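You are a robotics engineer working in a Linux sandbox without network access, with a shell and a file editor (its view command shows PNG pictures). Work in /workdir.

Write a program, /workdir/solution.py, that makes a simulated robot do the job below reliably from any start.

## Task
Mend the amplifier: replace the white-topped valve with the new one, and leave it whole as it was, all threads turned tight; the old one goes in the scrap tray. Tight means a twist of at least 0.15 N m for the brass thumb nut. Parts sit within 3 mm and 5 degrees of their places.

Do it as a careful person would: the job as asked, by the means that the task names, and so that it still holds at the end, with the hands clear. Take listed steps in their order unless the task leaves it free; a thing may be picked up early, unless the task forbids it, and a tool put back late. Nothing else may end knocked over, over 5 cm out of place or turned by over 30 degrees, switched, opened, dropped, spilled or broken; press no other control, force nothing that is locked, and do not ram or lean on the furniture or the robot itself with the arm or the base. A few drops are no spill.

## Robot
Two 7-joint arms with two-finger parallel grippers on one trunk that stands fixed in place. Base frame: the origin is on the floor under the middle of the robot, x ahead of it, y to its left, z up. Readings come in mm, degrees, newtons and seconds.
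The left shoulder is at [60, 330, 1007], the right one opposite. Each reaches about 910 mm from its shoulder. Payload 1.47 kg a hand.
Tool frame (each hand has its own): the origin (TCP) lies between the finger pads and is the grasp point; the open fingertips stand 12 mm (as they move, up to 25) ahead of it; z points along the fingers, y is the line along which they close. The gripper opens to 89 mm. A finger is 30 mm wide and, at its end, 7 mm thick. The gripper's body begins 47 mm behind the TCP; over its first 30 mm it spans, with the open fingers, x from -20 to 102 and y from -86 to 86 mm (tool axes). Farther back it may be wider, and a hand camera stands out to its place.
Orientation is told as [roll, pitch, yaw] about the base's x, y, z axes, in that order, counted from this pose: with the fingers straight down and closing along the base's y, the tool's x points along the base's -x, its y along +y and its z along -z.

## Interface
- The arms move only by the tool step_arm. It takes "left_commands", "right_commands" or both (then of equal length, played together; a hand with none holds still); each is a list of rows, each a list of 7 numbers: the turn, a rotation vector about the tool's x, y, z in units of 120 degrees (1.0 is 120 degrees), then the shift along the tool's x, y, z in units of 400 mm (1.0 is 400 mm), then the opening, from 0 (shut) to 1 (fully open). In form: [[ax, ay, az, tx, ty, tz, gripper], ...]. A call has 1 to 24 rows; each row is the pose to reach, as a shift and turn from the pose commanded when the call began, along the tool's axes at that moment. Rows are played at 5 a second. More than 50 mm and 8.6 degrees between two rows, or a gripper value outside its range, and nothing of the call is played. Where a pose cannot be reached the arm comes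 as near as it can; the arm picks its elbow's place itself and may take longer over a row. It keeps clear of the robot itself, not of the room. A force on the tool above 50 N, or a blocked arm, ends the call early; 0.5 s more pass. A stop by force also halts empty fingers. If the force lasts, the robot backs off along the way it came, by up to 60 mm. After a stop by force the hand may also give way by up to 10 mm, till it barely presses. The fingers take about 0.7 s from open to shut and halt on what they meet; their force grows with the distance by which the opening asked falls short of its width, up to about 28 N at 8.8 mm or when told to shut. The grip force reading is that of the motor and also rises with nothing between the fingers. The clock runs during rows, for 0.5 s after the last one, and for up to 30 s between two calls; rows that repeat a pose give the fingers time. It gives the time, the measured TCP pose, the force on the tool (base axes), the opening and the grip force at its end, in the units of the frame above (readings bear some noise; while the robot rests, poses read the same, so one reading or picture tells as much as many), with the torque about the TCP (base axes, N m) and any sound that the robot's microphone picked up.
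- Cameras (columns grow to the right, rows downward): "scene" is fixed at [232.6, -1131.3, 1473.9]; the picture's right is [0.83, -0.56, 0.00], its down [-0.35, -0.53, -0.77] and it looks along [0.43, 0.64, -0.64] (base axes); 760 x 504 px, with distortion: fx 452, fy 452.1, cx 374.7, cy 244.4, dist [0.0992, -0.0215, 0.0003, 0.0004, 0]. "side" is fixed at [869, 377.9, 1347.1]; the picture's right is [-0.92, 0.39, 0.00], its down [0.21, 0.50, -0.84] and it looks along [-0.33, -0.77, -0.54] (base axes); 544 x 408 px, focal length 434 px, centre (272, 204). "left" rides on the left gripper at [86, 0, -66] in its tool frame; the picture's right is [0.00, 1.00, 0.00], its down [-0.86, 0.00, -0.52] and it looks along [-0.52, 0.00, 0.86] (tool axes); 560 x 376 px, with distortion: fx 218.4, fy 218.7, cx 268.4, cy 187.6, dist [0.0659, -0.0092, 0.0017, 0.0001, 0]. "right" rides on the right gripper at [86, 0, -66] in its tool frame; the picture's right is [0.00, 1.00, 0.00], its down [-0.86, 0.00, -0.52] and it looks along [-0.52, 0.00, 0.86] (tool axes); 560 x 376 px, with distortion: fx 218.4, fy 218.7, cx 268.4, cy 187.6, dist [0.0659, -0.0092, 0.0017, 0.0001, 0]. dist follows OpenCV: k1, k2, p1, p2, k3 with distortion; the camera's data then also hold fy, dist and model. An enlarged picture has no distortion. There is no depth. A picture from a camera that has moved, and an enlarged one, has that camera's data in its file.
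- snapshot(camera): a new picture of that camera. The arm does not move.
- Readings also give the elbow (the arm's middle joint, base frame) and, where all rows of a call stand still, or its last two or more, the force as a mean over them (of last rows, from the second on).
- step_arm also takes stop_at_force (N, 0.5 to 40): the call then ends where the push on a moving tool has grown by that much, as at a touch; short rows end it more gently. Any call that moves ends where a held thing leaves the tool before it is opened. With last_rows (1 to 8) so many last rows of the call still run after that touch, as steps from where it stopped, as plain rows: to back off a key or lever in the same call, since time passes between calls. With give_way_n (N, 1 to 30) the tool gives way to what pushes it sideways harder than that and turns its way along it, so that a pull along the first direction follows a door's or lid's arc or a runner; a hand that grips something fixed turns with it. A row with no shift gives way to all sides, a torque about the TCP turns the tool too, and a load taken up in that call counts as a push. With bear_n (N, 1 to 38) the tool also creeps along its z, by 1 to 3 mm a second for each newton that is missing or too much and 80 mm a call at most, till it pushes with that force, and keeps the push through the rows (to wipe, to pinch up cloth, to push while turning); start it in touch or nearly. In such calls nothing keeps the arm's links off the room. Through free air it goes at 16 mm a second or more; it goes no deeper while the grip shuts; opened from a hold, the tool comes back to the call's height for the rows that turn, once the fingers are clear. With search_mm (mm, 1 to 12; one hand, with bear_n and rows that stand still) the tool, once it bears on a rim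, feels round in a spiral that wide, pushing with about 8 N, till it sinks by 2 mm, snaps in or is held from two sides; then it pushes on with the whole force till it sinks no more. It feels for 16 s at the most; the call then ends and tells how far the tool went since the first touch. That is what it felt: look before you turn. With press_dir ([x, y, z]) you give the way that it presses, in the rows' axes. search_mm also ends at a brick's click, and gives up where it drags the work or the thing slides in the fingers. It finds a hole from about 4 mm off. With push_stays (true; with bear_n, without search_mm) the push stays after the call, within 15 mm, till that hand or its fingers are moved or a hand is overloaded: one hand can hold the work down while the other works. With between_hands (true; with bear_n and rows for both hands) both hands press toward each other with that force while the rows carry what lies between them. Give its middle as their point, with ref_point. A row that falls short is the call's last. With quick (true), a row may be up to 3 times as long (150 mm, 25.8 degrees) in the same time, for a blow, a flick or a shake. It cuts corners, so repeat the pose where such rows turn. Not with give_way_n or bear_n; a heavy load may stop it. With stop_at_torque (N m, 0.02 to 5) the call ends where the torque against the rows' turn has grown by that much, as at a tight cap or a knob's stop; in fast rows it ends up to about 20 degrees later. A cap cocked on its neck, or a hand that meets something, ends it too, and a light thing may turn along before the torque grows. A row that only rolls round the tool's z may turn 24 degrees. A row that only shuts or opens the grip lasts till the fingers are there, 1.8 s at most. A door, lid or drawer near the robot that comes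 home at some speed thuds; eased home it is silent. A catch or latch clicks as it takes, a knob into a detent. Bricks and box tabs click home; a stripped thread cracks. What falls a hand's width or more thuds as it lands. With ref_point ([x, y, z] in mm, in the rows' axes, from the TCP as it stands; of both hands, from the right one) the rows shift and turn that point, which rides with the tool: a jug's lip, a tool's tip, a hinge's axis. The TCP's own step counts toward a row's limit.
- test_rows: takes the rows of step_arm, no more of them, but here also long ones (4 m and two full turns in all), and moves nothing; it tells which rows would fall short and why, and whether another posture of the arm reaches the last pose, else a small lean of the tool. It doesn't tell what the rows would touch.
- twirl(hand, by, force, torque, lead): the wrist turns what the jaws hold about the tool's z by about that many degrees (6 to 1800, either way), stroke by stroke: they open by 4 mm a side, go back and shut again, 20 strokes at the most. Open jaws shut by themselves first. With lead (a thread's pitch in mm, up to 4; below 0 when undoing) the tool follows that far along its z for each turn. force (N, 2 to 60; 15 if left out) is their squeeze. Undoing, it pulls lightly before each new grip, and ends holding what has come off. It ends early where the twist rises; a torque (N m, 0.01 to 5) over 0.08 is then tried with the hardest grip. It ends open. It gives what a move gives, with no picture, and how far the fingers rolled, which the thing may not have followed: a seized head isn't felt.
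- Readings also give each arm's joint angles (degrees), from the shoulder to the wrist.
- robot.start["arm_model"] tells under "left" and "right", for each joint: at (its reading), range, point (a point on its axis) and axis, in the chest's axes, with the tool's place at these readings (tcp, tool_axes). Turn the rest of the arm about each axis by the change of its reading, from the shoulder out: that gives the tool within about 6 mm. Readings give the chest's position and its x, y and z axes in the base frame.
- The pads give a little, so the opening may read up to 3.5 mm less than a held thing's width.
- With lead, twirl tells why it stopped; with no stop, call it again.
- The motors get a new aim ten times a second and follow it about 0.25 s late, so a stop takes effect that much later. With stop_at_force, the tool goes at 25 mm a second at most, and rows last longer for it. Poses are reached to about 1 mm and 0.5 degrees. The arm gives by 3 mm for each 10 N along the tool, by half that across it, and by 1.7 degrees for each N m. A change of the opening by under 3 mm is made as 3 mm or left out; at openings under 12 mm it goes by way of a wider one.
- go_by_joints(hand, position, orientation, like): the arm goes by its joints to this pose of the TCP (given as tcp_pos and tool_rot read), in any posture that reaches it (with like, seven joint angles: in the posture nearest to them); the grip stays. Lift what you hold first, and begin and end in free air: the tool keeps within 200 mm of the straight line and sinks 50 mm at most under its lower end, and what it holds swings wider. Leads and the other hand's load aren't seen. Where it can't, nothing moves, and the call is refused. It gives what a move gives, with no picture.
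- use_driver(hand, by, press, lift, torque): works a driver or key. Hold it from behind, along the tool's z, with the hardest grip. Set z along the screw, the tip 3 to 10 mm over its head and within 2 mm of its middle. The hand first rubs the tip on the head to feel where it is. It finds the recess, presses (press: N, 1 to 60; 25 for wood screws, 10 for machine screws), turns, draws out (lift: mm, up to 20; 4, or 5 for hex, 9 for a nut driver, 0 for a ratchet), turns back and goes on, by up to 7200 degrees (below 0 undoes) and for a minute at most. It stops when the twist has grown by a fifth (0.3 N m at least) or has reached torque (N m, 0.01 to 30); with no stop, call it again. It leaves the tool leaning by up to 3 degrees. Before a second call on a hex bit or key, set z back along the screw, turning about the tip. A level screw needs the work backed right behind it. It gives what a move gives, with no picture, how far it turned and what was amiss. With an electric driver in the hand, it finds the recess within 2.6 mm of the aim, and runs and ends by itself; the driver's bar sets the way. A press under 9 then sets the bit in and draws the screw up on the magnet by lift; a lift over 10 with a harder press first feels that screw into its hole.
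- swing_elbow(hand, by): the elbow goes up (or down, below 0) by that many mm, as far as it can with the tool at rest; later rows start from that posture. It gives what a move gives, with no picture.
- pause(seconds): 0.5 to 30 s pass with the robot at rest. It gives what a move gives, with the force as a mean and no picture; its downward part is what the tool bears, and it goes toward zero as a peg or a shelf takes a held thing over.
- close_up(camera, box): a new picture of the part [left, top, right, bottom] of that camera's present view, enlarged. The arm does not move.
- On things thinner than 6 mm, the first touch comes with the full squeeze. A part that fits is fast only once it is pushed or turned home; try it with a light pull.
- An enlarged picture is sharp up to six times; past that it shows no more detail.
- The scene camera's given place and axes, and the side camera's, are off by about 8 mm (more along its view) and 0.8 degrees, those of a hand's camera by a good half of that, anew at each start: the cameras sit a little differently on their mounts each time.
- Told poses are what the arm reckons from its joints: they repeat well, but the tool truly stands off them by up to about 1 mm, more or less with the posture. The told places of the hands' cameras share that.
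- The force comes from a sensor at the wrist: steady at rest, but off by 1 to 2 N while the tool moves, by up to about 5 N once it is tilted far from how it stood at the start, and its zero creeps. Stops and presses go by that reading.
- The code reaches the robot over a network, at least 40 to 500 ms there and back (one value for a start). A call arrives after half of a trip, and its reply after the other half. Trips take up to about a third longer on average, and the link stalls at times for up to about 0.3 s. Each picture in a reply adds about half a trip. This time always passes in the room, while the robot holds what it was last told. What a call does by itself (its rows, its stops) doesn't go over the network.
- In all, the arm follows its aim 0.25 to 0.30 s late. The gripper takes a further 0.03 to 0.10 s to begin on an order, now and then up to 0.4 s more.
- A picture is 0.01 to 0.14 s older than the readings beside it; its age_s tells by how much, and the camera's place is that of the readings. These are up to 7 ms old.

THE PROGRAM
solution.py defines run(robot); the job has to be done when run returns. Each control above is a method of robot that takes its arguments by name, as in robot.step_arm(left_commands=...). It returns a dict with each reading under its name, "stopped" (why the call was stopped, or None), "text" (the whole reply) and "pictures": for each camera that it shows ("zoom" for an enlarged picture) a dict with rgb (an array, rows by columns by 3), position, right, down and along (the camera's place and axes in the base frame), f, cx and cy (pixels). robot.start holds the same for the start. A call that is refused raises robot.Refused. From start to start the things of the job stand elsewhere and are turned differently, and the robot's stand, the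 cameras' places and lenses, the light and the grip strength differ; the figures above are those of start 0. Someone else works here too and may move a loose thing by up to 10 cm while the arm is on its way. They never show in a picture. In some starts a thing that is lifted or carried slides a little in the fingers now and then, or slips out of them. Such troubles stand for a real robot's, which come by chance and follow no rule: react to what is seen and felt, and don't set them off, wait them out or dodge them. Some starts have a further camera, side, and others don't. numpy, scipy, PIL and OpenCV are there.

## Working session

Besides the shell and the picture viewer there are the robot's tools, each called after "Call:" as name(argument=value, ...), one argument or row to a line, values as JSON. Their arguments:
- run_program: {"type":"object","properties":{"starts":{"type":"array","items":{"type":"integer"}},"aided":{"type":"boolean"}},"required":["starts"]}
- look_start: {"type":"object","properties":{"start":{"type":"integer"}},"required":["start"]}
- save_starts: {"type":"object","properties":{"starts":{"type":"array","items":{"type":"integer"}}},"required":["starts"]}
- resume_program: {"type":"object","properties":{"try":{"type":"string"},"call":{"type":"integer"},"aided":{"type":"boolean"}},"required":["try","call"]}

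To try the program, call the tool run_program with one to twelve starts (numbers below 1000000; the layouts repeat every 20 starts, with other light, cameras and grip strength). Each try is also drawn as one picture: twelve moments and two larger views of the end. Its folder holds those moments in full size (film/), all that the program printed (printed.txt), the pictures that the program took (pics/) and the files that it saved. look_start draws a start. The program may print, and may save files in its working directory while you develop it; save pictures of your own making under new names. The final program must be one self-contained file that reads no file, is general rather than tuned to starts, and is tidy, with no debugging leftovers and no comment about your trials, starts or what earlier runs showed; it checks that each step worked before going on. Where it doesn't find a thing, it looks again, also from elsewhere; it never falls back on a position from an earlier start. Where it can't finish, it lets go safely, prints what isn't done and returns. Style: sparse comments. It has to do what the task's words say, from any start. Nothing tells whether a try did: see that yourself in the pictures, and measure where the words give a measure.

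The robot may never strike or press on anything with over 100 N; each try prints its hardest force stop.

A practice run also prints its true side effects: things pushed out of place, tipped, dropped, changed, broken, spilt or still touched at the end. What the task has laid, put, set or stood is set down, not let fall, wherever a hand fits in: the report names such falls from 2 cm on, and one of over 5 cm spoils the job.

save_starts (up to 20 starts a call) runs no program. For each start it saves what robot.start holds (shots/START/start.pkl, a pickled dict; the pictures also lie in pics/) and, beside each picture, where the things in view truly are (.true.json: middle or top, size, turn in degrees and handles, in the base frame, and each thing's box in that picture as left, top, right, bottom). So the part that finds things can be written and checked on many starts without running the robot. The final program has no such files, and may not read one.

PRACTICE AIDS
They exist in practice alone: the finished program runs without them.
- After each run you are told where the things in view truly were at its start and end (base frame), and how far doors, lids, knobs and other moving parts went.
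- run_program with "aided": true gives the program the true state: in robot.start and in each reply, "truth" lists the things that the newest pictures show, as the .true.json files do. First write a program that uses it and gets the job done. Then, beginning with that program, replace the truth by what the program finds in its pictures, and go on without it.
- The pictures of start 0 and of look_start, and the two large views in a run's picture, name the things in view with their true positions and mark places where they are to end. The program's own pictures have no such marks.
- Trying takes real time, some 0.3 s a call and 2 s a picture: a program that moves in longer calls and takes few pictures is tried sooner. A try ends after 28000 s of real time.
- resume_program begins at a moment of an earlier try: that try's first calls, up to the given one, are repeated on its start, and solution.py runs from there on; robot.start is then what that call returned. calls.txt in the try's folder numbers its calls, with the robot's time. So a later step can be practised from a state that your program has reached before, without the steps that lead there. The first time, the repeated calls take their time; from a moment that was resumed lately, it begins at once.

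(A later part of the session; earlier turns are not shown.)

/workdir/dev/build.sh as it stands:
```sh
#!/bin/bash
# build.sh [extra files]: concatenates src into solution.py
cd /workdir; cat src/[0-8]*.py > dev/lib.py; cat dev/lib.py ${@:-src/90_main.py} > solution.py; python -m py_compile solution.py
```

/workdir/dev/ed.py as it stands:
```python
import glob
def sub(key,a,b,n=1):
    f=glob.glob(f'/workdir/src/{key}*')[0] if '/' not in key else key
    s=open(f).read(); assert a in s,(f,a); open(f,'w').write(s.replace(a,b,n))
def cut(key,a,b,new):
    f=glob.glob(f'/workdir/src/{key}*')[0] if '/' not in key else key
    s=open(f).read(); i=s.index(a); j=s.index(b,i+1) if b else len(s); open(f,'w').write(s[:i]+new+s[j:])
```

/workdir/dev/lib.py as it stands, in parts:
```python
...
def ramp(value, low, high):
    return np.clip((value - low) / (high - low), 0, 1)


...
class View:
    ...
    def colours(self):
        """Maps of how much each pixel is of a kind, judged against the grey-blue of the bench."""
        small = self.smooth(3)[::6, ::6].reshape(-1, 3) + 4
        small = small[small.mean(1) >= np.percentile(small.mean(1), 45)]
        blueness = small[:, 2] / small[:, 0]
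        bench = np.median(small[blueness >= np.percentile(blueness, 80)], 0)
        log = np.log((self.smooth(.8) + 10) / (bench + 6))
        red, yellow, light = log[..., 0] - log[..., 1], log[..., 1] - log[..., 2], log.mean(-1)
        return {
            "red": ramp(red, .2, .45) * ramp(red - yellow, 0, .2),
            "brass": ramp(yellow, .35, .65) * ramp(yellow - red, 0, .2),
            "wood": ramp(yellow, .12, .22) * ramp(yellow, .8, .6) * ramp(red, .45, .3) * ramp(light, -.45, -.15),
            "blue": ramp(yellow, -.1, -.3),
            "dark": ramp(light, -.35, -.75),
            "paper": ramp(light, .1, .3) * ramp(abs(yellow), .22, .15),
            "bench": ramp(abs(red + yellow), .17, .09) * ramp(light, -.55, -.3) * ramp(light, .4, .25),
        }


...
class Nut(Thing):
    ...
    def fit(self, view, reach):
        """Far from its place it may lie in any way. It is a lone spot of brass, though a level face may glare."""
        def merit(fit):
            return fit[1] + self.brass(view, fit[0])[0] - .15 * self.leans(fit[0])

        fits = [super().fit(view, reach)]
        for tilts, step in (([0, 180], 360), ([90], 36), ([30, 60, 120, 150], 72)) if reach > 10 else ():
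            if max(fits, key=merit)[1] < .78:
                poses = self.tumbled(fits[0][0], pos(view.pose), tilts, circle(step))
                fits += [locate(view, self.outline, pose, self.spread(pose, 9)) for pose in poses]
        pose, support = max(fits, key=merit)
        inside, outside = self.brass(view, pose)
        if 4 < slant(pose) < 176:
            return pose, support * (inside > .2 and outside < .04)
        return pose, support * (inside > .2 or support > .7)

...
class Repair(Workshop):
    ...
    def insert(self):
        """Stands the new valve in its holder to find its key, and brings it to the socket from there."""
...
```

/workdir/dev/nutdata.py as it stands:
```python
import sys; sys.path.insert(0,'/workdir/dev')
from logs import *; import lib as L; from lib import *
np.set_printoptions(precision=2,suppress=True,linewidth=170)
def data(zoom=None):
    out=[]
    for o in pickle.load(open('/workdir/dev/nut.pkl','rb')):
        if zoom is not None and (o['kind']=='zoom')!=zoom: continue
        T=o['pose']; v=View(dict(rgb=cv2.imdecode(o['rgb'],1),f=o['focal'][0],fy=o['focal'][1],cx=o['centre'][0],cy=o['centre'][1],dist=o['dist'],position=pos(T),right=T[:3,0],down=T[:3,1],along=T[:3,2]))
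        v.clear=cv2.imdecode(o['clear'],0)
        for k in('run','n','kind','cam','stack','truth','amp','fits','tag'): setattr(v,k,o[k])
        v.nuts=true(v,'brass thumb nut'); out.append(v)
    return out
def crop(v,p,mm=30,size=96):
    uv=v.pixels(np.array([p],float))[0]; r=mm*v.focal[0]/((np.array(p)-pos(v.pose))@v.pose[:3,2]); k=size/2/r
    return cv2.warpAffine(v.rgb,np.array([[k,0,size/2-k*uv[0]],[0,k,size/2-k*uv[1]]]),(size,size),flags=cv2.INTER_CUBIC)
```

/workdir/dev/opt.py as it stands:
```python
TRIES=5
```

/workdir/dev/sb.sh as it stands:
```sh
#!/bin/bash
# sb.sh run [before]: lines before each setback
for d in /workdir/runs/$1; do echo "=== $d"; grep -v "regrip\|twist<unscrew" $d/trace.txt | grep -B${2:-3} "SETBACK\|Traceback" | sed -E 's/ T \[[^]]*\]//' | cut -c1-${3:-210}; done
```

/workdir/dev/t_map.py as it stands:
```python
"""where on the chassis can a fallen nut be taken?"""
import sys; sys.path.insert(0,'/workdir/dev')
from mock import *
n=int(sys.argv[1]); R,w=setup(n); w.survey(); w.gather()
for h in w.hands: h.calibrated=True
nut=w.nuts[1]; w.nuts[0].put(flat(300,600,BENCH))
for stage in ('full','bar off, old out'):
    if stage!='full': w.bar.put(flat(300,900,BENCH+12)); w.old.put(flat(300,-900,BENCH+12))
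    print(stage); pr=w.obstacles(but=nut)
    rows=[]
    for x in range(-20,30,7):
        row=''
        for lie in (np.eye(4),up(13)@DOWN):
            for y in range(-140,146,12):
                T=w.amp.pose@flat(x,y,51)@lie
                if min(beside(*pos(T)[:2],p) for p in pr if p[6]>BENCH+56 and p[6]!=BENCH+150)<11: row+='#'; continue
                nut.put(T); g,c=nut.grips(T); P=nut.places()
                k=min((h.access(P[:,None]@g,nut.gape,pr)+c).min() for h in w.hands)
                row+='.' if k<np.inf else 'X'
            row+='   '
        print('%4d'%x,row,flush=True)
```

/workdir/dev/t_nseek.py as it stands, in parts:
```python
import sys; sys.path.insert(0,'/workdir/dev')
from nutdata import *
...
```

```bash
cd /workdir && cat > /tmp/e.py <<'E'
import sys; sys.path.insert(0,'/workdir/dev')
from ed import *
sub('40','(inside > .2 and outside < .04)','(inside > .2 and (self.sure or outside < .04))')
sub('30','''        return {
            "red"''','''        brass = ramp(yellow, .35, .65) * ramp(yellow - red, 0, .2)
        return {
            "red"''')
sub('30','"brass": ramp(yellow, .35, .65) * ramp(yellow - red, 0, .2),','"brass": brass,')
sub('30','"dark": ramp(light, -.35, -.75),','"dark": ramp(light, -.35, -.75) * (1 - brass),')
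E
python /tmp/e.py; dev/build.sh; python -W ignore dev/t_nseek.py | cut -c1-130 | grep -v "^115 3\|seen False"; (python -W ignore dev/t_map.py 13 > /tmp/a.txt &  python -W ignore dev/t_map.py 11 > /tmp/b.txt; wait); tail -9 /tmp/a.txt /tmp/b.txt 2>/dev/null || (tail -n 9 /tmp/a.txt; tail -n 9 /tmp/b.txt)
```

```text
37 125 r [131.  53.  11.] 90 seen True rank 1 0.70 | top 0.87 [ 53. -74. 150.] 2nd 0.70
108 260 l [ 145. -124.    6.] 0 seen True rank 0 0.34 | top 0.34 [ 152. -130.    0.] 2nd 0.26
108 303 r [ 151. -202.    6.] 0 seen True rank 0 0.41 | top 0.41 [ 150. -195.    0.] 2nd 0.40
110 154 r [ 25. -87.  59.] 32 seen True rank 1 0.38 | top 0.47 [  42. -119.   98.] 2nd 0.38
110 194 r [ 25. -87.  59.] 32 seen True rank 0 0.43 | top 0.43 [ 22. -91. 150.] 2nd 0.26
110 255 r [ 25. -87.  59.] 32 seen True rank None None | top 0.50 [ -22. -341.    0.] 2nd 0.28
110 280 r [ 25. -87.  59.] 32 seen True rank 0 0.37 | top 0.37 [ 17. -84.  51.] 2nd 0.30
115 290 r [49. 99. 56.] 180 seen True rank 2 0.29 | top 0.31 [12. 88. 51.] 2nd 0.30
42 55
bar off, old out
 -20 #########XXX....########   #########XXX....########   
 -13 #########XXX....########   #########XXX....########   
  -6 #########XX.....########   #########XX.....########   
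   1 .....XX...X.............   .....XX...X.............   
   8 .....XX...X.............   .....XX...X.............   
  15 .....XX.##X...##........   .....XX.##X...##........   
  22 ###.XXX####..####X..X.##   ###.XXX####..####X..X.##   
  29 ###.##X####..####X##.###   ###.##X####..####X##.###   
bar off, old out
 -20 #########XXX....########   #########XXX....########   
 -13 #########X......########   #########X......########   
  -6 #########.......########   #########.......########   
   1 ......X...X.....XXXXXXXX   ......X...X.....XXXXXXXX   
   8 ......X...X.....XXXXXXXX   ......X...X.....XXXXXXXX   
  15 ......X.##X...##XXX.X..X   ......X.##X...##XXX.X..X   
  22 ###...X####..####X..X.##   ###...X####..####X..X.##   
  29 ###.##X####..####X##X###   ###.##X####..####X##X###   
```

```bash
cd /workdir && dev/build.sh && (timeout 500 python -W ignore dev/mock2.py plain 16 17 > /tmp/a.txt & timeout 500 python -W ignore dev/mock2.py drop 13 14 > /tmp/b.txt; wait); tail -n 4 /tmp/a.txt /tmp/b.txt | cut -c1-250; dev/build.sh dev/rec.py dev/main.py dev/opt.py
```

```text
==> /tmp/a.txt <==
plain 16 L16 ok 334 36s unreach@cal<find<need nR65 fL0 sL0 bL0 oL20 nR16 bL0 sL0 fL0  

==> /tmp/b.txt <==
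drop 13 L13 ok 398 48s nR110 nR65 fR0 fL55 sR0 bR0 oL30 nR0 bR0 sR0 fL0 fR0 ['DROP first nut [749.  51.] tilt 90 gap 66'] 
```

Call:
run_program(
  starts=[116,117,118,119,120,121,122,123,124,125,126,127],
  aided=true,
)

```text
start 116: the program ran to its end; ended at 1004 s after 489 calls; force stops 0; side effects: poweramp bar on the floor; picture: runs/041_start116/film.png
truly, at the start (base frame, mm): valve power amplifier middle [648.0, 203.0, 821.0], turned -106.0 degrees; retaining bar middle [609.0, 214.0, 884.0], turned -106.0 degrees; valve middle [620.0, 249.0, 840.0], turned -106.0 degrees; valve middle [534.0, -185.0, 755.0], turned -23.0 degrees; brass thumb nut middle [633.0, 293.0, 897.0], turned -106.0 degrees; brass thumb nut middle [586.0, 136.0, 897.0], turned -106.0 degrees; white-topped valve middle [599.0, 180.0, 840.0], turned -106.0 degrees; poweramp scrap top [658.0, 469.0, 744.0], turned -67.0 degrees; power amplifier presence knob middle [526.0, 117.0, 771.0], turned to 100.0 degrees (shut 0.0, open 270.0)
truly, at the end (base frame, mm): valve power amplifier middle [648.0, 203.0, 821.0], turned -106.0 degrees; retaining bar middle [342.0, 211.0, 6.0], turned 64.0 degrees; valve middle [620.0, 249.0, 840.0], turned -106.0 degrees; valve middle [600.0, 180.0, 840.0], turned -106.0 degrees; brass thumb nut middle [740.0, 381.0, 746.0], turned 48.0 degrees; brass thumb nut middle [640.0, -39.0, 746.0], turned -21.0 degrees; white-topped valve middle [665.0, 474.0, 759.0], turned 135.0 degrees; poweramp scrap top [658.0, 468.0, 744.0], turned -67.0 degrees; power amplifier level knob middle [539.0, 160.0, 771.0], turned to 100.1 degrees (shut 0.0, open 270.0); power amplifier presence knob middle [526.0, 117.0, 771.0],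 turned to 100.0 degrees (shut 0.0, open 270.0); scrap tray middle [658.0, 468.0, 755.0], turned -67.0 degrees; amplifier leaflet middle [944.0, 134.0, 873.0], turned -74.0 degrees
truly, parts that move: power amplifier presence knob turns from 0 (shut) to 270 (open) degrees: 100 at the start, 100 to 100 on the way, 100 at the end; power amplifier level knob turns from 0 (shut) to 270 (open) degrees: 100 at the start, 100 to 100.1 on the way, 100.1 at the end
Setback: the new valve sits askew
Setback: the bar slipped out of the fingers
Setback: the bar slipped out of the fingers
Setback: the bar slipped out of the fingers
Setback: the bar was not found
Setback: the bar was not found
Not done: put the bar back

start 117: the program ran to its end; ended at 986 s after 431 calls; force stops 0; side effects: none; picture: runs/041_start117/film.png
truly, at the start (base frame, mm): valve power amplifier middle [679.0, 51.0, 821.0], turned -54.0 degrees; retaining bar middle [646.0, 27.0, 884.0], turned -54.0 degrees; valve middle [625.0, 57.0, 840.0], turned -54.0 degrees; valve middle [533.0, -357.0, 755.0], turned 50.0 degrees; brass thumb nut middle [599.0, 94.0, 897.0], turned -54.0 degrees; brass thumb nut middle [694.0, -39.0, 897.0], turned -54.0 degrees; white-topped valve middle [667.0, -2.0, 840.0], turned -54.0 degrees; poweramp scrap top [658.0, 396.0, 744.0], turned -87.0 degrees
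truly, at the end (base frame, mm): valve power amplifier middle [679.0, 51.0, 821.0], turned -54.0 degrees; retaining bar middle [646.0, 26.0, 884.0], turned -54.0 degrees; valve middle [625.0, 57.0, 840.0], turned -54.0 degrees; valve middle [667.0, -2.0, 840.0], turned -52.0 degrees; brass thumb nut middle [599.0, 94.0, 897.0], turned 59.0 degrees; brass thumb nut middle [694.0, -39.0, 897.0], turned -61.0 degrees; white-topped valve middle [665.0, 389.0, 759.0], turned 54.0 degrees; poweramp scrap top [658.0, 396.0, 744.0], turned -87.0 degrees
truly, parts that move: power amplifier level knob turns from 0 (shut) to 270 (open) degrees: 100 at the start, 100 to 100 on the way, 100 at the end; power amplifier presence knob turns from 0 (shut) to 270 (open) degrees: 100 at the start, 100 to 100 on the way, 100 at the end
done, calls 431

start 118: the program ran to its end; ended at 778 s after 344 calls; force stops 0; side effects: none; picture: runs/041_start118/film.png
truly, at the start (base frame, mm): valve power amplifier middle [666.0, -101.0, 821.0], turned -76.0 degrees; retaining bar middle [628.0, -111.0, 884.0], turned -76.0 degrees; valve middle [619.0, -76.0, 840.0], turned -76.0 degrees; valve middle [744.0, -479.0, 755.0], turned 158.0 degrees; brass thumb nut middle [607.0, -32.0, 897.0], turned -76.0 degrees; brass thumb nut middle [648.0, -191.0, 897.0], turned -76.0 degrees; white-topped valve middle [637.0, -146.0, 840.0], turned -76.0 degrees; poweramp scrap top [596.0, 220.0, 744.0], turned -104.0 degrees; scrap tray middle [596.0, 220.0, 755.0], turned -104.0 degrees
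truly, at the end (base frame, mm): valve power amplifier middle [666.0, -101.0, 821.0], turned -76.0 degrees; retaining bar middle [627.0, -112.0, 884.0], turned -76.0 degrees; valve middle [619.0, -76.0, 840.0], turned -76.0 degrees; valve middle [636.0, -146.0, 840.0], turned -76.0 degrees; brass thumb nut middle [607.0, -32.0, 897.0], turned 46.0 degrees; brass thumb nut middle [648.0, -191.0, 897.0], turned 47.0 degrees; white-topped valve middle [601.0, 212.0, 759.0], turned -109.0 degrees; poweramp scrap top [596.0, 220.0, 744.0], turned -104.0 degrees
truly, parts that move: power amplifier level knob turns from 0 (shut) to 270 (open) degrees: 100 at the start, 100 to 100 on the way, 100 at the end; power amplifier presence knob turns from 0 (shut) to 270 (open) degrees: 100 at the start, 100 to 100 on the way, 100 at the end
done, calls 344

start 119: the program ran to its end; ended at 826 s after 364 calls; force stops 0; side effects: none; picture: runs/041_start119/film.png
truly, at the start (base frame, mm): valve power amplifier middle [688.0, -93.0, 821.0], turned -80.0 degrees; retaining bar middle [649.0, -100.0, 884.0], turned -80.0 degrees; valve middle [643.0, -65.0, 840.0], turned -80.0 degrees; valve middle [728.0, -374.0, 755.0], turned -178.0 degrees; brass thumb nut middle [635.0, -19.0, 897.0], turned -80.0 degrees; brass thumb nut middle [663.0, -181.0, 897.0], turned -80.0 degrees; white-topped valve middle [655.0, -135.0, 840.0], turned -80.0 degrees; poweramp scrap top [655.0, 300.0, 744.0], turned -101.0 degrees
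truly, at the end (base frame, mm): valve power amplifier middle [688.0, -93.0, 821.0], turned -80.0 degrees; retaining bar middle [650.0, -100.0, 884.0], turned -80.0 degrees; valve middle [643.0, -65.0, 840.0], turned -80.0 degrees; valve middle [655.0, -136.0, 840.0], turned -79.0 degrees; brass thumb nut middle [635.0, -19.0, 897.0], turned 77.0 degrees; brass thumb nut middle [663.0, -181.0, 897.0], turned 94.0 degrees; white-topped valve middle [664.0, 301.0, 759.0], turned -125.0 degrees; poweramp scrap top [655.0, 300.0, 744.0], turned -101.0 degrees
truly, parts that move: power amplifier presence knob turns from 0 (shut) to 270 (open) degrees: 100 at the start, 100 to 100 on the way, 100 at the end; power amplifier level knob turns from 0 (shut) to 270 (open) degrees: 100 at the start, 100 to 100 on the way, 100 at the end
done, calls 364

start 120: the program ran to its end; ended at 680 s after 342 calls; force stops 0; side effects: none; picture: runs/041_start120/film.png
truly, at the start (base frame, mm): valve power amplifier middle [706.0, -376.0, 821.0], turned -99.0 degrees; retaining bar middle [666.0, -370.0, 884.0], turned -99.0 degrees; valve middle [672.0, -334.0, 840.0], turned -99.0 degrees; valve middle [516.0, -828.0, 755.0], turned -2.0 degrees; brass thumb nut middle [678.0, -289.0, 897.0], turned -99.0 degrees; brass thumb nut middle [654.0, -451.0, 897.0], turned -99.0 degrees; white-topped valve middle [661.0, -405.0, 840.0], turned -99.0 degrees; poweramp scrap top [627.0, -109.0, 744.0], turned -113.0 degrees
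truly, at the end (base frame, mm): valve power amplifier middle [706.0, -376.0, 821.0], turned -99.0 degrees; retaining bar middle [667.0, -369.0, 884.0], turned -99.0 degrees; valve middle [672.0, -334.0, 840.0], turned -99.0 degrees; valve middle [660.0, -405.0, 840.0], turned -99.0 degrees; brass thumb nut middle [678.0, -289.0, 897.0], turned 62.0 degrees; brass thumb nut middle [654.0, -451.0, 897.0], turned 79.0 degrees; white-topped valve middle [627.0, -115.0, 759.0], turned -149.0 degrees; poweramp scrap top [627.0, -109.0, 744.0], turned -113.0 degrees
truly, parts that move: power amplifier level knob turns from 0 (shut) to 270 (open) degrees: 100 at the start, 100 to 100 on the way, 100 at the end; power amplifier presence knob turns from 0 (shut) to 270 (open) degrees: 100 at the start, 100 to 100 on the way, 100 at the end
done, calls 342

start 121: the program ran to its end; ended at 723 s after 325 calls; force stops 0; side effects: none; picture: runs/041_start121/film.png
truly, at the start (base frame, mm): valve power amplifier middle [405.0, -480.0, 821.0], turned -141.0 degrees; retaining bar middle [380.0, -448.0, 884.0], turned -141.0 degrees; valve middle [408.0, -426.0, 840.0], turned -141.0 degrees; valve middle [191.0, -714.0, 755.0], turned -137.0 degrees; brass thumb nut middle [444.0, -397.0, 897.0], turned -141.0 degrees; brass thumb nut middle [316.0, -500.0, 897.0], turned -141.0 degrees; white-topped valve middle [352.0, -471.0, 840.0], turned -141.0 degrees; poweramp scrap top [659.0, -165.0, 744.0], turned -133.0 degrees; power amplifier level knob middle [291.0, -453.0, 771.0], turned to 100.0 degrees (shut 0.0, open 270.0); power amplifier presence knob middle [256.0, -482.0, 771.0], turned to 100.0 degrees (shut 0.0, open 270.0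); valve holder middle [250.0, -646.0, 752.0], turned -135.0 degrees
truly, at the end (base frame, mm): valve power amplifier middle [405.0, -479.0, 821.0], turned -141.0 degrees; retaining bar middle [380.0, -448.0, 884.0], turned -141.0 degrees; valve middle [408.0, -426.0, 840.0], turned -141.0 degrees; valve middle [352.0, -471.0, 840.0], turned -142.0 degrees; brass thumb nut middle [443.0, -397.0, 897.0], turned 46.0 degrees; brass thumb nut middle [316.0, -500.0, 897.0], turned 15.0 degrees; white-topped valve middle [656.0, -176.0, 759.0], turned -168.0 degrees; poweramp scrap top [659.0, -165.0, 744.0], turned -133.0 degrees; power amplifier level knob middle [291.0, -453.0, 771.0], turned to 100.0 degrees (shut 0.0, open 270.0); power amplifier presence knob middle [256.0, -482.0, 771.0], turned to 100.0 degrees (shut 0.0, open 270.0)
truly, parts that move: power amplifier level knob turns from 0 (shut) to 270 (open) degrees: 100 at the start, 100 to 100 on the way, 100 at the end; power amplifier presence knob turns from 0 (shut) to 270 (open) degrees: 100 at the start, 100 to 100 on the way, 100 at the end
done, calls 325

start 122: the program ran to its end; ended at 824 s after 356 calls; force stops 0; side effects: none; picture: runs/041_start122/film.png
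truly, at the start (base frame, mm): valve power amplifier middle [694.0, -275.0, 821.0], turned -82.0 degrees; retaining bar middle [654.0, -280.0, 884.0], turned -82.0 degrees; valve middle [650.0, -245.0, 840.0], turned -82.0 degrees; valve middle [664.0, -617.0, 761.0], turned 49.0 degrees; brass thumb nut middle [643.0, -199.0, 897.0], turned -82.0 degrees; brass thumb nut middle [665.0, -362.0, 897.0], turned -82.0 degrees; white-topped valve middle [659.0, -316.0, 840.0], turned -82.0 degrees; poweramp scrap top [631.0, 65.0, 744.0], turned -76.0 degrees; power amplifier level knob middle [612.0, -359.0, 771.0], turned to 100.0 degrees (shut 0.0, open 270.0); power amplifier presence knob middle [618.0, -403.0, 771.0], turned to 100.0 degrees (shut 0.0, open 270.0); scrap tray middle [631.0, 65.0, 755.0], turned -76.0 degrees; valve holder middle [627.0, -593.0, 752.0], turned -99.0 degrees
truly, at the end (base frame, mm): valve power amplifier middle [694.0, -275.0, 821.0], turned -82.0 degrees; retaining bar middle [655.0, -281.0, 884.0], turned -82.0 degrees; valve middle [650.0, -245.0, 840.0], turned -82.0 degrees; valve middle [659.0, -316.0, 840.0], turned -81.0 degrees; brass thumb nut middle [643.0, -199.0, 897.0], turned 38.0 degrees; brass thumb nut middle [665.0, -362.0, 897.0], turned -138.0 degrees; white-topped valve middle [633.0, 54.0, 759.0], turned -106.0 degrees; poweramp scrap top [631.0, 65.0, 744.0], turned -76.0 degrees
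truly, parts that move: power amplifier level knob turns from 0 (shut) to 270 (open) degrees: 100 at the start, 100 to 100 on the way, 100 at the end; power amplifier presence knob turns from 0 (shut) to 270 (open) degrees: 100 at the start, 100 to 100 on the way, 100 at the end
done, calls 356

start 123: the program ran to its end; ended at 772 s after 374 calls; force stops 0; side effects: none; picture: runs/041_start123/film.png
truly, at the start (base frame, mm): valve power amplifier middle [681.0, -246.0, 821.0], turned -93.0 degrees; retaining bar middle [641.0, -244.0, 884.0], turned -93.0 degrees; valve middle [643.0, -208.0, 840.0], turned -93.0 degrees; valve middle [603.0, -633.0, 755.0], turned -93.0 degrees; brass thumb nut middle [645.0, -162.0, 897.0], turned -93.0 degrees; brass thumb nut middle [637.0, -326.0, 897.0], turned -93.0 degrees; white-topped valve middle [639.0, -280.0, 840.0], turned -93.0 degrees; poweramp scrap top [624.0, 204.0, 744.0], turned -68.0 degrees; scrap tray middle [624.0, 204.0, 755.0], turned -68.0 degrees
truly, at the end (base frame, mm): valve power amplifier middle [681.0, -246.0, 821.0], turned -93.0 degrees; retaining bar middle [640.0, -244.0, 884.0], turned -93.0 degrees; valve middle [643.0, -208.0, 840.0], turned -93.0 degrees; valve middle [639.0, -280.0, 840.0], turned -92.0 degrees; brass thumb nut middle [645.0, -162.0, 897.0], turned 85.0 degrees; brass thumb nut middle [637.0, -326.0, 897.0], turned 101.0 degrees; white-topped valve middle [634.0, 208.0, 759.0], turned 89.0 degrees; poweramp scrap top [624.0, 204.0, 744.0], turned -68.0 degrees
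truly, parts that move: power amplifier presence knob turns from 0 (shut) to 270 (open) degrees: 100 at the start, 100 to 100 on the way, 100 at the end; power amplifier level knob turns from 0 (shut) to 270 (open) degrees: 100 at the start, 100 to 100 on the way, 100 at the end
Setback: the fingers missed the second nut
done, calls 374

start 124: the program ran to its end; ended at 735 s after 367 calls; force stops 0; side effects: none; picture: runs/041_start124/film.png
truly, at the start (base frame, mm): valve power amplifier middle [661.0, 7.0, 821.0], turned -92.0 degrees; retaining bar middle [621.0, 8.0, 884.0], turned -92.0 degrees; valve middle [622.0, 44.0, 840.0], turned -92.0 degrees; valve middle [576.0, -383.0, 755.0], turned -176.0 degrees; brass thumb nut middle [623.0, 90.0, 897.0], turned -92.0 degrees; brass thumb nut middle [618.0, -74.0, 897.0], turned -92.0 degrees; white-topped valve middle [620.0, -28.0, 840.0], turned -92.0 degrees; poweramp scrap top [625.0, 262.0, 744.0], turned -90.0 degrees; power amplifier presence knob middle [565.0, -108.0, 771.0], turned to 100.0 degrees (shut 0.0, open 270.0); power amplifier level knob middle [567.0, -63.0, 771.0], turned to 100.0 degrees (shut 0.0, open 270.0)
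truly, at the end (base frame, mm): valve power amplifier middle [661.0, 7.0, 821.0], turned -92.0 degrees; retaining bar middle [621.0, 9.0, 884.0], turned -92.0 degrees; valve middle [622.0, 44.0, 840.0], turned -92.0 degrees; valve middle [620.0, -28.0, 840.0], turned -91.0 degrees; brass thumb nut middle [623.0, 90.0, 897.0], turned 39.0 degrees; brass thumb nut middle [618.0, -74.0, 897.0], turned 85.0 degrees; white-topped valve middle [630.0, 270.0, 759.0], turned 111.0 degrees; poweramp scrap top [625.0, 262.0, 744.0], turned -90.0 degrees
truly, parts that move: power amplifier presence knob turns from 0 (shut) to 270 (open) degrees: 100 at the start, 100 to 100 on the way, 100 at the end; power amplifier level knob turns from 0 (shut) to 270 (open) degrees: 100 at the start, 100 to 100 on the way, 100 at the end
done, calls 367

start 125: the program ran to its end; ended at 683 s after 336 calls; force stops 0; side effects: none; picture: runs/041_start125/film.png
truly, at the start (base frame, mm): valve power amplifier middle [667.0, -226.0, 821.0], turned -111.0 degrees; retaining bar middle [630.0, -211.0, 884.0], turned -111.0 degrees; valve middle [643.0, -178.0, 840.0], turned -111.0 degrees; valve middle [755.0, -505.0, 755.0], turned 176.0 degrees; brass thumb nut middle [659.0, -135.0, 897.0], turned -111.0 degrees; brass thumb nut middle [600.0, -288.0, 897.0], turned -111.0 degrees; white-topped valve middle [617.0, -245.0, 840.0], turned -111.0 degrees; poweramp scrap top [619.0, 146.0, 744.0], turned -99.0 degrees; power amplifier presence knob middle [539.0, -302.0, 771.0], turned to 100.0 degrees (shut 0.0, open 270.0); power amplifier level knob middle [555.0, -260.0, 771.0], turned to 100.0 degrees (shut 0.0, open 270.0); scrap tray middle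 [619.0, 146.0, 755.0], turned -99.0 degrees
truly, at the end (base frame, mm): valve power amplifier middle [667.0, -226.0, 821.0], turned -111.0 degrees; retaining bar middle [630.0, -210.0, 884.0], turned -111.0 degrees; valve middle [643.0, -178.0, 840.0], turned -111.0 degrees; valve middle [616.0, -245.0, 840.0], turned -111.0 degrees; brass thumb nut middle [659.0, -135.0, 897.0], turned -37.0 degrees; brass thumb nut middle [600.0, -288.0, 897.0], turned 3.0 degrees; white-topped valve middle [625.0, 137.0, 759.0], turned -120.0 degrees; poweramp scrap top [619.0, 146.0, 744.0], turned -99.0 degrees
truly, parts that move: power amplifier presence knob turns from 0 (shut) to 270 (open) degrees: 100 at the start, 100 to 100 on the way, 100 at the end; power amplifier level knob turns from 0 (shut) to 270 (open) degrees: 100 at the start, 100 to 100 on the way, 100 at the end
done, calls 336

start 126: the program ran to its end; ended at 861 s after 429 calls; force stops 0; side effects: none; picture: runs/041_start126/film.png
truly, at the start (base frame, mm): valve power amplifier middle [696.0, 86.0, 821.0], turned -104.0 degrees; retaining bar middle [657.0, 96.0, 884.0], turned -104.0 degrees; valve middle [666.0, 131.0, 840.0], turned -104.0 degrees; valve middle [556.0, -220.0, 755.0], turned -54.0 degrees; brass thumb nut middle [677.0, 175.0, 897.0], turned -104.0 degrees; brass thumb nut middle [637.0, 16.0, 897.0], turned -104.0 degrees; white-topped valve middle [648.0, 61.0, 840.0], turned -104.0 degrees; poweramp scrap top [630.0, 399.0, 744.0], turned -92.0 degrees; power amplifier level knob middle [589.0, 38.0, 771.0], turned to 100.0 degrees (shut 0.0, open 270.0)
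truly, at the end (base frame, mm): valve power amplifier middle [696.0, 86.0, 821.0], turned -104.0 degrees; retaining bar middle [658.0, 96.0, 884.0], turned -104.0 degrees; valve middle [666.0, 131.0, 840.0], turned -104.0 degrees; valve middle [648.0, 61.0, 840.0], turned -105.0 degrees; brass thumb nut middle [677.0, 175.0, 897.0], turned -7.0 degrees; brass thumb nut middle [637.0, 16.0, 897.0], turned -64.0 degrees; white-topped valve middle [628.0, 396.0, 759.0], turned 50.0 degrees; poweramp scrap top [630.0, 399.0, 744.0], turned -92.0 degrees
truly, parts that move: power amplifier level knob turns from 0 (shut) to 270 (open) degrees: 100 at the start, 100 to 100 on the way, 100 at the end; power amplifier presence knob turns from 0 (shut) to 270 (open) degrees: 100 at the start, 100 to 100 on the way, 100 at the end
Setback: the new valve did not snap into its socket
done, calls 429

start 127: the program ran to its end; ended at 790 s after 386 calls; force stops 0; side effects: none; picture: runs/041_start127/film.png
truly, at the start (base frame, mm): valve power amplifier middle [662.0, 187.0, 821.0], turned -76.0 degrees; retaining bar middle [623.0, 177.0, 884.0], turned -76.0 degrees; valve middle [614.0, 212.0, 840.0], turned -76.0 degrees; valve middle [565.0, -18.0, 755.0], turned 127.0 degrees; brass thumb nut middle [603.0, 257.0, 897.0], turned -76.0 degrees; brass thumb nut middle [643.0, 98.0, 897.0], turned -76.0 degrees; white-topped valve middle [632.0, 142.0, 840.0], turned -76.0 degrees; poweramp scrap top [612.0, 539.0, 744.0], turned -93.0 degrees; power amplifier presence knob middle [601.0, 51.0, 771.0], turned to 100.0 degrees (shut 0.0, open 270.0); power amplifier level knob middle [590.0, 95.0, 771.0], turned to 100.0 degrees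 (shut 0.0, open 270.0)
truly, at the end (base frame, mm): valve power amplifier middle [662.0, 187.0, 821.0], turned -76.0 degrees; retaining bar middle [622.0, 176.0, 884.0], turned -76.0 degrees; valve middle [614.0, 212.0, 840.0], turned -76.0 degrees; valve middle [631.0, 142.0, 840.0], turned -76.0 degrees; brass thumb nut middle [603.0, 257.0, 897.0], turned 13.0 degrees; brass thumb nut middle [643.0, 98.0, 897.0], turned 63.0 degrees; white-topped valve middle [615.0, 540.0, 759.0], turned -117.0 degrees; poweramp scrap top [612.0, 539.0, 744.0], turned -93.0 degrees
truly, parts that move: power amplifier presence knob turns from 0 (shut) to 270 (open) degrees: 100 at the start, 100 to 100 on the way, 100 at the end; power amplifier level knob turns from 0 (shut) to 270 (open) degrees: 100 at the start, 100 to 100 on the way, 100 at the end
done, calls 386
```

```bash
cd /workdir; grep -A200 "===== put the bar back" runs/041_start116/trace.txt | sed -E 's/ T \[[^]]*\]//' | cut -c1-175 | grep -v "lookouts\|glances" | head -64; dev/sb.sh 041_start123 6 190; dev/sb.sh 041_start126 12 200
```

```text
# ===== put the bar back
# route bar 1.6 ('left', 'lean 0', array([-0., -0., 14.]), 'goal', array([610., 214., 890.]), 'tilt 0') 0.1s
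264 508 step_ l glide<travel<take<pick<fetch [578.6 229.0 1023.0] [41.4 60.6 -135.2] F [0.0 1.2 -0.1] o 43.7  
265 510 go_by l travel<take<pick<fetch<refit_bar [757.3 342.5 918.4] [6.0 36.6 -174.3] F [0.2 1.1 0.4] o 43.7  
266 512 go_by l travel<take<pick<fetch<refit_bar [679.4 641.0 811.3] [0.0 0.2 -179.8] F [-0.2 1.1 -0.2] o 43.7  
267 513 step_ l set_jaws<take<pick<fetch<refit_bar [679.9 640.0 810.7] [0.0 0.2 -179.8] F [0.2 0.8 0.0] o 58.5  
# fit bar reach 7 sup 0.78 moved [0.2 0.  0. ] err [1.2 0.4 0. ] yaw -179.9/180.0 tilt 0.0/0 0.4s
269 515 step_ l glide<take<pick<fetch<refit_bar [680.2 640.2 806.4] [0.0 0.2 -179.8] F [0.0 1.2 -0.1] o 58.5  
270 517 step_ l glide<take<pick<fetch<refit_bar [680.3 640.0 766.4] [0.0 0.2 -179.8] F [-0.1 1.2 0.4] o 58.5 {'_force': 6} 
271 519 step_ l set_jaws<take<pick<fetch<refit_bar [680.2 640.0 766.2] [0.0 0.2 -179.8] F [0.3 1.0 0.3] o 39.2  
272 522 step_ l lift<pick<fetch<refit_bar [680.0 640.2 810.9] [0.0 0.2 -179.8] F [0.2 1.1 -0.8] o 39.2 {'_force': 22} 
273 524 step_ l glide<arch<travel<overlook<aim_at<refit_bar [635.2 487.6 870.1] [0.0 0.1 -148.2] F [0.1 0.9 0.0] o 0.0  stopped in row 5 (left hand): the held thing left the t
# SETBACK the bar slipped out of the fingers
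274 525 step_ l set_jaws<recover [635.4 487.8 870.4] [0.0 0.2 -148.2] F [0.4 0.9 0.2] o 33.9  
275 527 step_ l glide<recover [634.8 487.5 900.9] [0.0 0.2 -148.2] F [0.3 0.8 0.0] o 33.9 {'_force': 25} 
# fit amplifier reach 7 sup 0.67 moved [0. 0. 0.] err [-0.  -0.3  0. ] yaw -106.4/-106.0 tilt 0.0/0 0.3s
# perched bar 1 False err [-16.8 -64.4   4. ] yaw -148.3/-163.0 tilt 0.0/0 2.1s
# fit bar reach 3 sup 0.74 moved [ 0. -0.  0.] err [ 0.3 -0.4  0. ] yaw -162.9/-163.0 tilt 0.0/0 0.2s
# route bar 21.2 ('left', 'lean 0', array([  0., -66.,  14.]), 'goal', array([610., 214., 890.]), 'tilt 0') 0.0s
# route bar 27.6 ('left', 'lean 0', array([ -0., -66.,  14.]), 'goal', array([680., 620., 752.]), 'tilt 0') 0.1s
290 562 step_ l glide<arch<travel<take<pick<relay [714.6 571.6 810.2] [0.0 -0.1 -162.8] F [0.3 1.1 0.1] o 33.9  
291 564 step_ l set_jaws<take<pick<relay<fetch<refit_bar [714.4 571.4 811.2] [0.1 -0.1 -162.8] F [0.1 1.1 0.0] o 58.0  
# fit bar reach 7 sup 0.77 moved [-0.1 -0.4  0. ] err [ 0.1 -0.8  0. ] yaw -162.8/-163.0 tilt 0.0/0 0.4s
293 565 step_ l glide<take<pick<relay<fetch<refit_bar [715.9 571.7 806.4] [0.1 0.0 -162.8] F [0.2 0.8 0.2] o 58.0  
294 568 step_ l glide<take<pick<relay<fetch<refit_bar [714.6 570.5 765.5] [0.1 -0.1 -162.8] F [0.0 1.3 0.2] o 58.0 {'_force': 6} 
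295 569 step_ l set_jaws<take<pick<relay<fetch<refit_bar [714.5 570.5 765.7] [0.1 -0.1 -162.8] F [0.0 1.0 -0.2] o 38.9  
296 571 step_ l lift<pick<relay<fetch<refit_bar [715.1 570.8 810.5] [0.1 0.0 -162.8] F [0.0 1.0 -0.8] o 38.9 {'_force': 22} 
297 573 step_ l glide<travel<carry<lay [714.5 570.3 845.3] [0.1 0.0 -162.8] F [0.1 1.0 -0.9] o 38.9  
298 577 go_by l travel<carry<lay<relay<fetch [613.8 620.7 845.5] [0.2 0.0 -0.1] F [0.3 0.7 -0.6] o 38.9  
299 578 step_ l glide<travel<carry<lay<relay [615.2 619.5 810.6] [0.3 -0.1 -0.2] F [0.3 0.8 -0.5] o 38.9  
# held bar err [1.5 0.4 5.9] yaw -0.2/0.0 tilt 0.2/4
300 580 step_ l glide<lay<relay<fetch<refit_bar [615.6 619.5 781.2] [0.2 0.0 -0.2] F [0.3 0.8 -0.6] o 38.9 {'_force': 8} 
301 582 step_ l lay<relay<fetch<refit_bar [615.5 619.3 773.9] [0.1 -0.3 -0.4] F [0.4 0.5 -0.7] o 38.9 {'_force': 3} stopped in row 4 (left hand): force
302 583 step_ l set_jaws<let_go<lay<relay<fetch<refit_bar [615.5 619.7 775.8] [0.1 -0.3 0.2] F [0.1 0.9 0.1] o 58.5  
303 584 step_ l glide<let_go<lay<relay<fetch [615.0 619.9 820.8] [0.1 -0.4 0.2] F [0.3 0.9 0.2] o 58.5  
# let go ('bar', 'err [1. 0. 0.] yaw 0.0/0.0 tilt 0.0/0')
# fit bar reach 20 sup 0.89 moved [-0.6 -0.4  0. ] err [ 0.4 -0.4  0. ] yaw -0.0/0.0 tilt 0.0/0 0.3s
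# route bar 1.7 ('left', 'lean 0', array([ 0.,  0., 14.]), 'goal', array([610., 214., 890.]), 'tilt 0') 0.1s
305 590 go_by l travel<take<pick<fetch<refit_bar [678.8 620.0 810.8] [-0.1 -0.1 -180.0] F [0.2 1.2 0.3] o 58.5  
306 590 step_ l set_jaws<take<pick<fetch<refit_bar [679.0 619.7 810.9] [-0.1 -0.1 -179.9] F [0.3 1.1 0.2] o 58.5  
# fit bar reach 7 sup 0.80 moved [0.4 0.1 0. ] err [ 0.8 -0.3  0. ] yaw 0.0/0.0 tilt 0.0/0 0.4s
308 592 step_ l glide<take<pick<fetch<refit_bar [679.3 619.8 806.3] [-0.1 -0.1 -179.9] F [0.1 1.2 0.1] o 58.5  
309 594 step_ l glide<take<pick<fetch<refit_bar [679.3 619.8 765.7] [-0.1 -0.1 -179.9] F [0.2 1.2 0.2] o 58.5 {'_force': 6} 
310 596 step_ l set_jaws<take<pick<fetch<refit_bar [679.3 619.8 765.7] [-0.1 -0.1 -179.9] F [0.5 1.2 0.3] o 38.9  
311 598 step_ l lift<pick<fetch<refit_bar [679.4 620.0 800.6] [-0.1 -0.1 -179.9] F [0.2 0.9 -0.2] o 0.0 {'_force': 22} stopped in row 4 (left hand): the held thing left the to
# SETBACK the bar slipped out of the fingers
312 599 step_ l set_jaws<recover [679.5 620.1 800.2] [-0.1 -0.1 -179.9] F [0.1 1.1 -0.2] o 33.9  
313 601 step_ l glide<recover [679.4 620.1 830.2] [-0.1 -0.1 -179.9] F [-0.1 1.4 -0.1] o 33.9 {'_force': 25} 
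# fit bar reach 3 sup 0.73 moved [ 0. -0.  0.] err [0.2 0.4 0. ] yaw -0.1/0.0 tilt 0.0/0 0.1s
# route bar 1.6 ('left', 'lean 0', array([ 0.,  0., 14.]), 'goal', array([610., 214., 890.]), 'tilt 0') 0.1s
318 611 step_ l glide<arch<travel<take<pick<fetch [678.8 623.2 811.5] [0.0 0.1 -180.0] F [0.4 1.0 0.3] o 33.9  
319 612 step_ l set_jaws<take<pick<fetch<refit_bar [678.7 623.3 811.3] [0.0 0.1 -180.0] F [0.4 0.9 0.3] o 58.0  
# fit bar reach 7 sup 0.83 moved [ 0.7 -0.1  0. ] err [0.8 0.3 0. ] yaw 0.1/0.0 tilt 0.0/0 0.4s
321 614 step_ l glide<take<pick<fetch<refit_bar [679.6 623.5 806.5] [0.0 0.1 -180.0] F [0.0 1.1 0.1] o 58.0  
322 616 step_ l glide<take<pick<fetch<refit_bar [678.4 623.2 766.2] [0.0 0.1 -180.0] F [0.5 0.9 0.3] o 58.0 {'_force': 6} 
323 618 step_ l set_jaws<take<pick<fetch<refit_bar [678.4 623.0 766.3] [0.0 0.1 -180.0] F [0.2 0.7 0.3] o 38.9  
324 620 step_ l lift<pick<fetch<refit_bar [678.1 623.6 811.2] [0.0 0.1 -180.0] F [0.3 0.8 -0.6] o 38.9 {'_force': 22} 
325 623 go_by l travel<overlook<aim_at<refit_bar [540.1 179.4 1035.0] [0.0 0.2 73.6] F [0.4 1.0 -0.5] o 38.9  
326 624 step_ l glide<travel<overlook<aim_at<refit_bar [539.3 179.3 964.1] [0.0 0.2 73.6] F [0.3 0.9 -0.5] o 38.9  
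# fit amplifier reach 7 sup 0.91 moved [0. 0. 0.] err [-0.  -0.3  0. ] yaw -106.4/-106.0 tilt 0.0/0 0.4s
328 626 step_ l glide<arch<travel<carry<aim_at [610.0 214.6 949.6] [0.2 0.3 73.7] F [0.5 0.7 0.3] o 7.3  stopped in row 3 (left hand): the held thing left the tool
# SETBACK the bar slipped out of the fingers
329 627 step_ l set_jaws<recover [610.0 214.6 949.5] [0.2 0.3 73.7] F [0.3 0.9 0.3] o 33.9  heard: thud, thud
330 629 step_ l glide<recover [610.6 214.4 979.6] [0.1 0.3 73.7] F [0.4 0.9 0.3] o 33.9 {'_force': 25} 
=== /workdir/runs/041_start123
254 528 step_ r set_jaws<take<pick<fetch<screw_on<fasten<<la [660.1 -600.2 811.7] [0.1 -0.1 60.0] F [-0.2 0.1 -0.1] o 34.3  
# fit second nut reach 7 sup 0.95 moved [-0.2  0.3  0. ] err [-1.2  0.   0.5] yaw -30.0/-139.0 tilt 0.0/0 0.1s
256 530 step_ r glide<take<pick<fetch<screw_on<fasten [659.4 -599.9 806.1] [0.2 -0.1 60.0] F [-0.3 -0.2 0.1] o 34.3  
257 532 step_ r glide<take<pick<fetch<screw_on<fasten [660.0 -600.1 766.4] [0.2 -0.1 60.0] F [-0.3 -0.1 -0.1] o 34.3 {'_force': 6} 
258 534 step_ r set_jaws<take<pick<fetch<screw_on<fasten<<la [660.0 -600.0 766.4] [0.2 -0.1 60.0] F [-0.3 -0.1 0.0] o 0.0  
259 535 step_ r set_jaws<take<pick<fetch<screw_on<fasten<<la [660.0 -600.0 766.4] [0.2 -0.1 60.0] F [-0.3 -0.2 0.0] o 34.1  
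# SETBACK the fingers missed the second nut
=== /workdir/runs/041_start126
237 492 step_ r press<press_home<insert<plug_in [647.7 58.0 889.2] [0.2 8.1 -122.4] F [0.2 -0.4 0.8] o 28.5 {'bear_n': 1} 
238 494 step_ r glide<touch<press_home<insert<plug_in [650.3 59.5 903.3] [0.2 8.1 -122.4] F [0.3 -0.7 0.6] o 28.5 {'_force': 8} 
239 494 step_ r touch<press_home<insert<plug_in [650.3 59.5 903.4] [0.2 8.1 -122.4] F [0.2 -0.8 0.6] o 28.5  
240 496 step_ r glide<touch<press_home<insert<plug_in [650.7 59.6 888.9] [0.2 8.1 -122.4] F [0.2 -0.5 1.2] o 28.5 {'_force': 4} stopped in row 7 (right hand): force
241 498 step_ r press<press_home<insert<plug_in [650.5 60.0 888.8] [0.5 8.7 -122.4] F [0.0 -0.6 9.8] o 28.5 {'bear_n': 10} 
242 500 step_ r press<press_home<insert<plug_in [648.9 59.1 889.0] [0.2 8.0 -122.4] F [0.3 -0.6 0.7] o 28.5 {'bear_n': 1} 
243 501 step_ r glide<touch<press_home<insert<plug_in [649.2 61.7 903.7] [0.2 8.1 -122.4] F [0.4 -0.7 0.6] o 28.5 {'_force': 8} 
244 502 step_ r touch<press_home<insert<plug_in [649.0 61.7 903.4] [0.2 8.1 -122.4] F [0.2 -0.6 0.3] o 28.5  
245 504 step_ r glide<touch<press_home<insert<plug_in [648.5 62.6 886.7] [0.1 8.1 -122.4] F [0.1 -0.4 1.1] o 28.5 {'_force': 4} stopped in row 7 (right hand): force
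246 506 step_ r press<press_home<insert<plug_in [648.2 62.1 883.1] [0.2 8.3 -122.4] F [-1.0 -0.8 6.7] o 28.5 {'bear_n': 10} 
247 508 step_ r press<press_home<insert<plug_in [650.0 64.4 880.1] [0.7 9.7 -122.8] F [-1.7 -0.6 29.1] o 28.5 {'bear_n': 30, '_way_n': 2} 
248 510 step_ r press<press_home<insert<plug_in [646.9 60.3 880.4] [0.6 8.5 -122.9] F [3.4 0.8 2.2] o 28.5 {'bear_n': 1} 
# SETBACK the new valve did not snap into its socket
```

```bash
cd /workdir && for d in runs/0{17,18,19,20,21,22,23,30,33,37,41}_*; do [ -f $d/trace.txt ] || continue; grep -B3 "slipped out\|left the t" $d/trace.txt | grep -q DROP && x=D || x=""; r=$(grep "left the t" $d/trace.txt | awk '{print $2"s:"$5}' | sed 's/glide<//; s/arch<//; s/travel<//' | cut -c1-34 | tr '\n' ' '); t=$(grep "SETBACK.*slipped" $d/trace.txt | sed 's/.*SETBACK the //; s/ slipped.*//' | tr '\n' ','); [ -n "$r$t" ] && echo "${d#runs/} $x $t $r"; done | grep -v "^022\|^018\|^019" | cut -c1-220; ls -d runs/0{17,20,21,23,30,33,37,41}_* | wc -l
```

```text
021_start23   182s:carry<lay<store<unscrew 
023_start52   649s:lift<pick<fetch<screw_on 
023_start58   603s:overlook<aim_at<screw_on 
023_start59   339s:carry<lay 
030_start61   94s:lift<pick<fetch<into_holder<ga 512s:lift<pick<fetch<refit_bar 
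030_start64   264s:carry<lay 
030_start65   129s:lift<pick<fetch<into_holder<g 
033_start102  bar, 695s:<genexpr><face<calibrate 
037_start108 D second nut,second nut, 564s:lift<lift<pick<fetch<screw_on 
037_start109 D first nut, 
037_start110 D second nut, 
037_start111 D second nut, 
037_start112 D second nut, 
037_start113 D first nut, 
037_start114 D first nut, 
037_start115 D second nut,first nut, 355s:lift<lift<unscrew 
041_start116  bar,bar,bar, 524s:overlook<aim_at<refit_bar 598s:lift<pick<fetch<refit_bar 626s:carry<aim_at 
67
```

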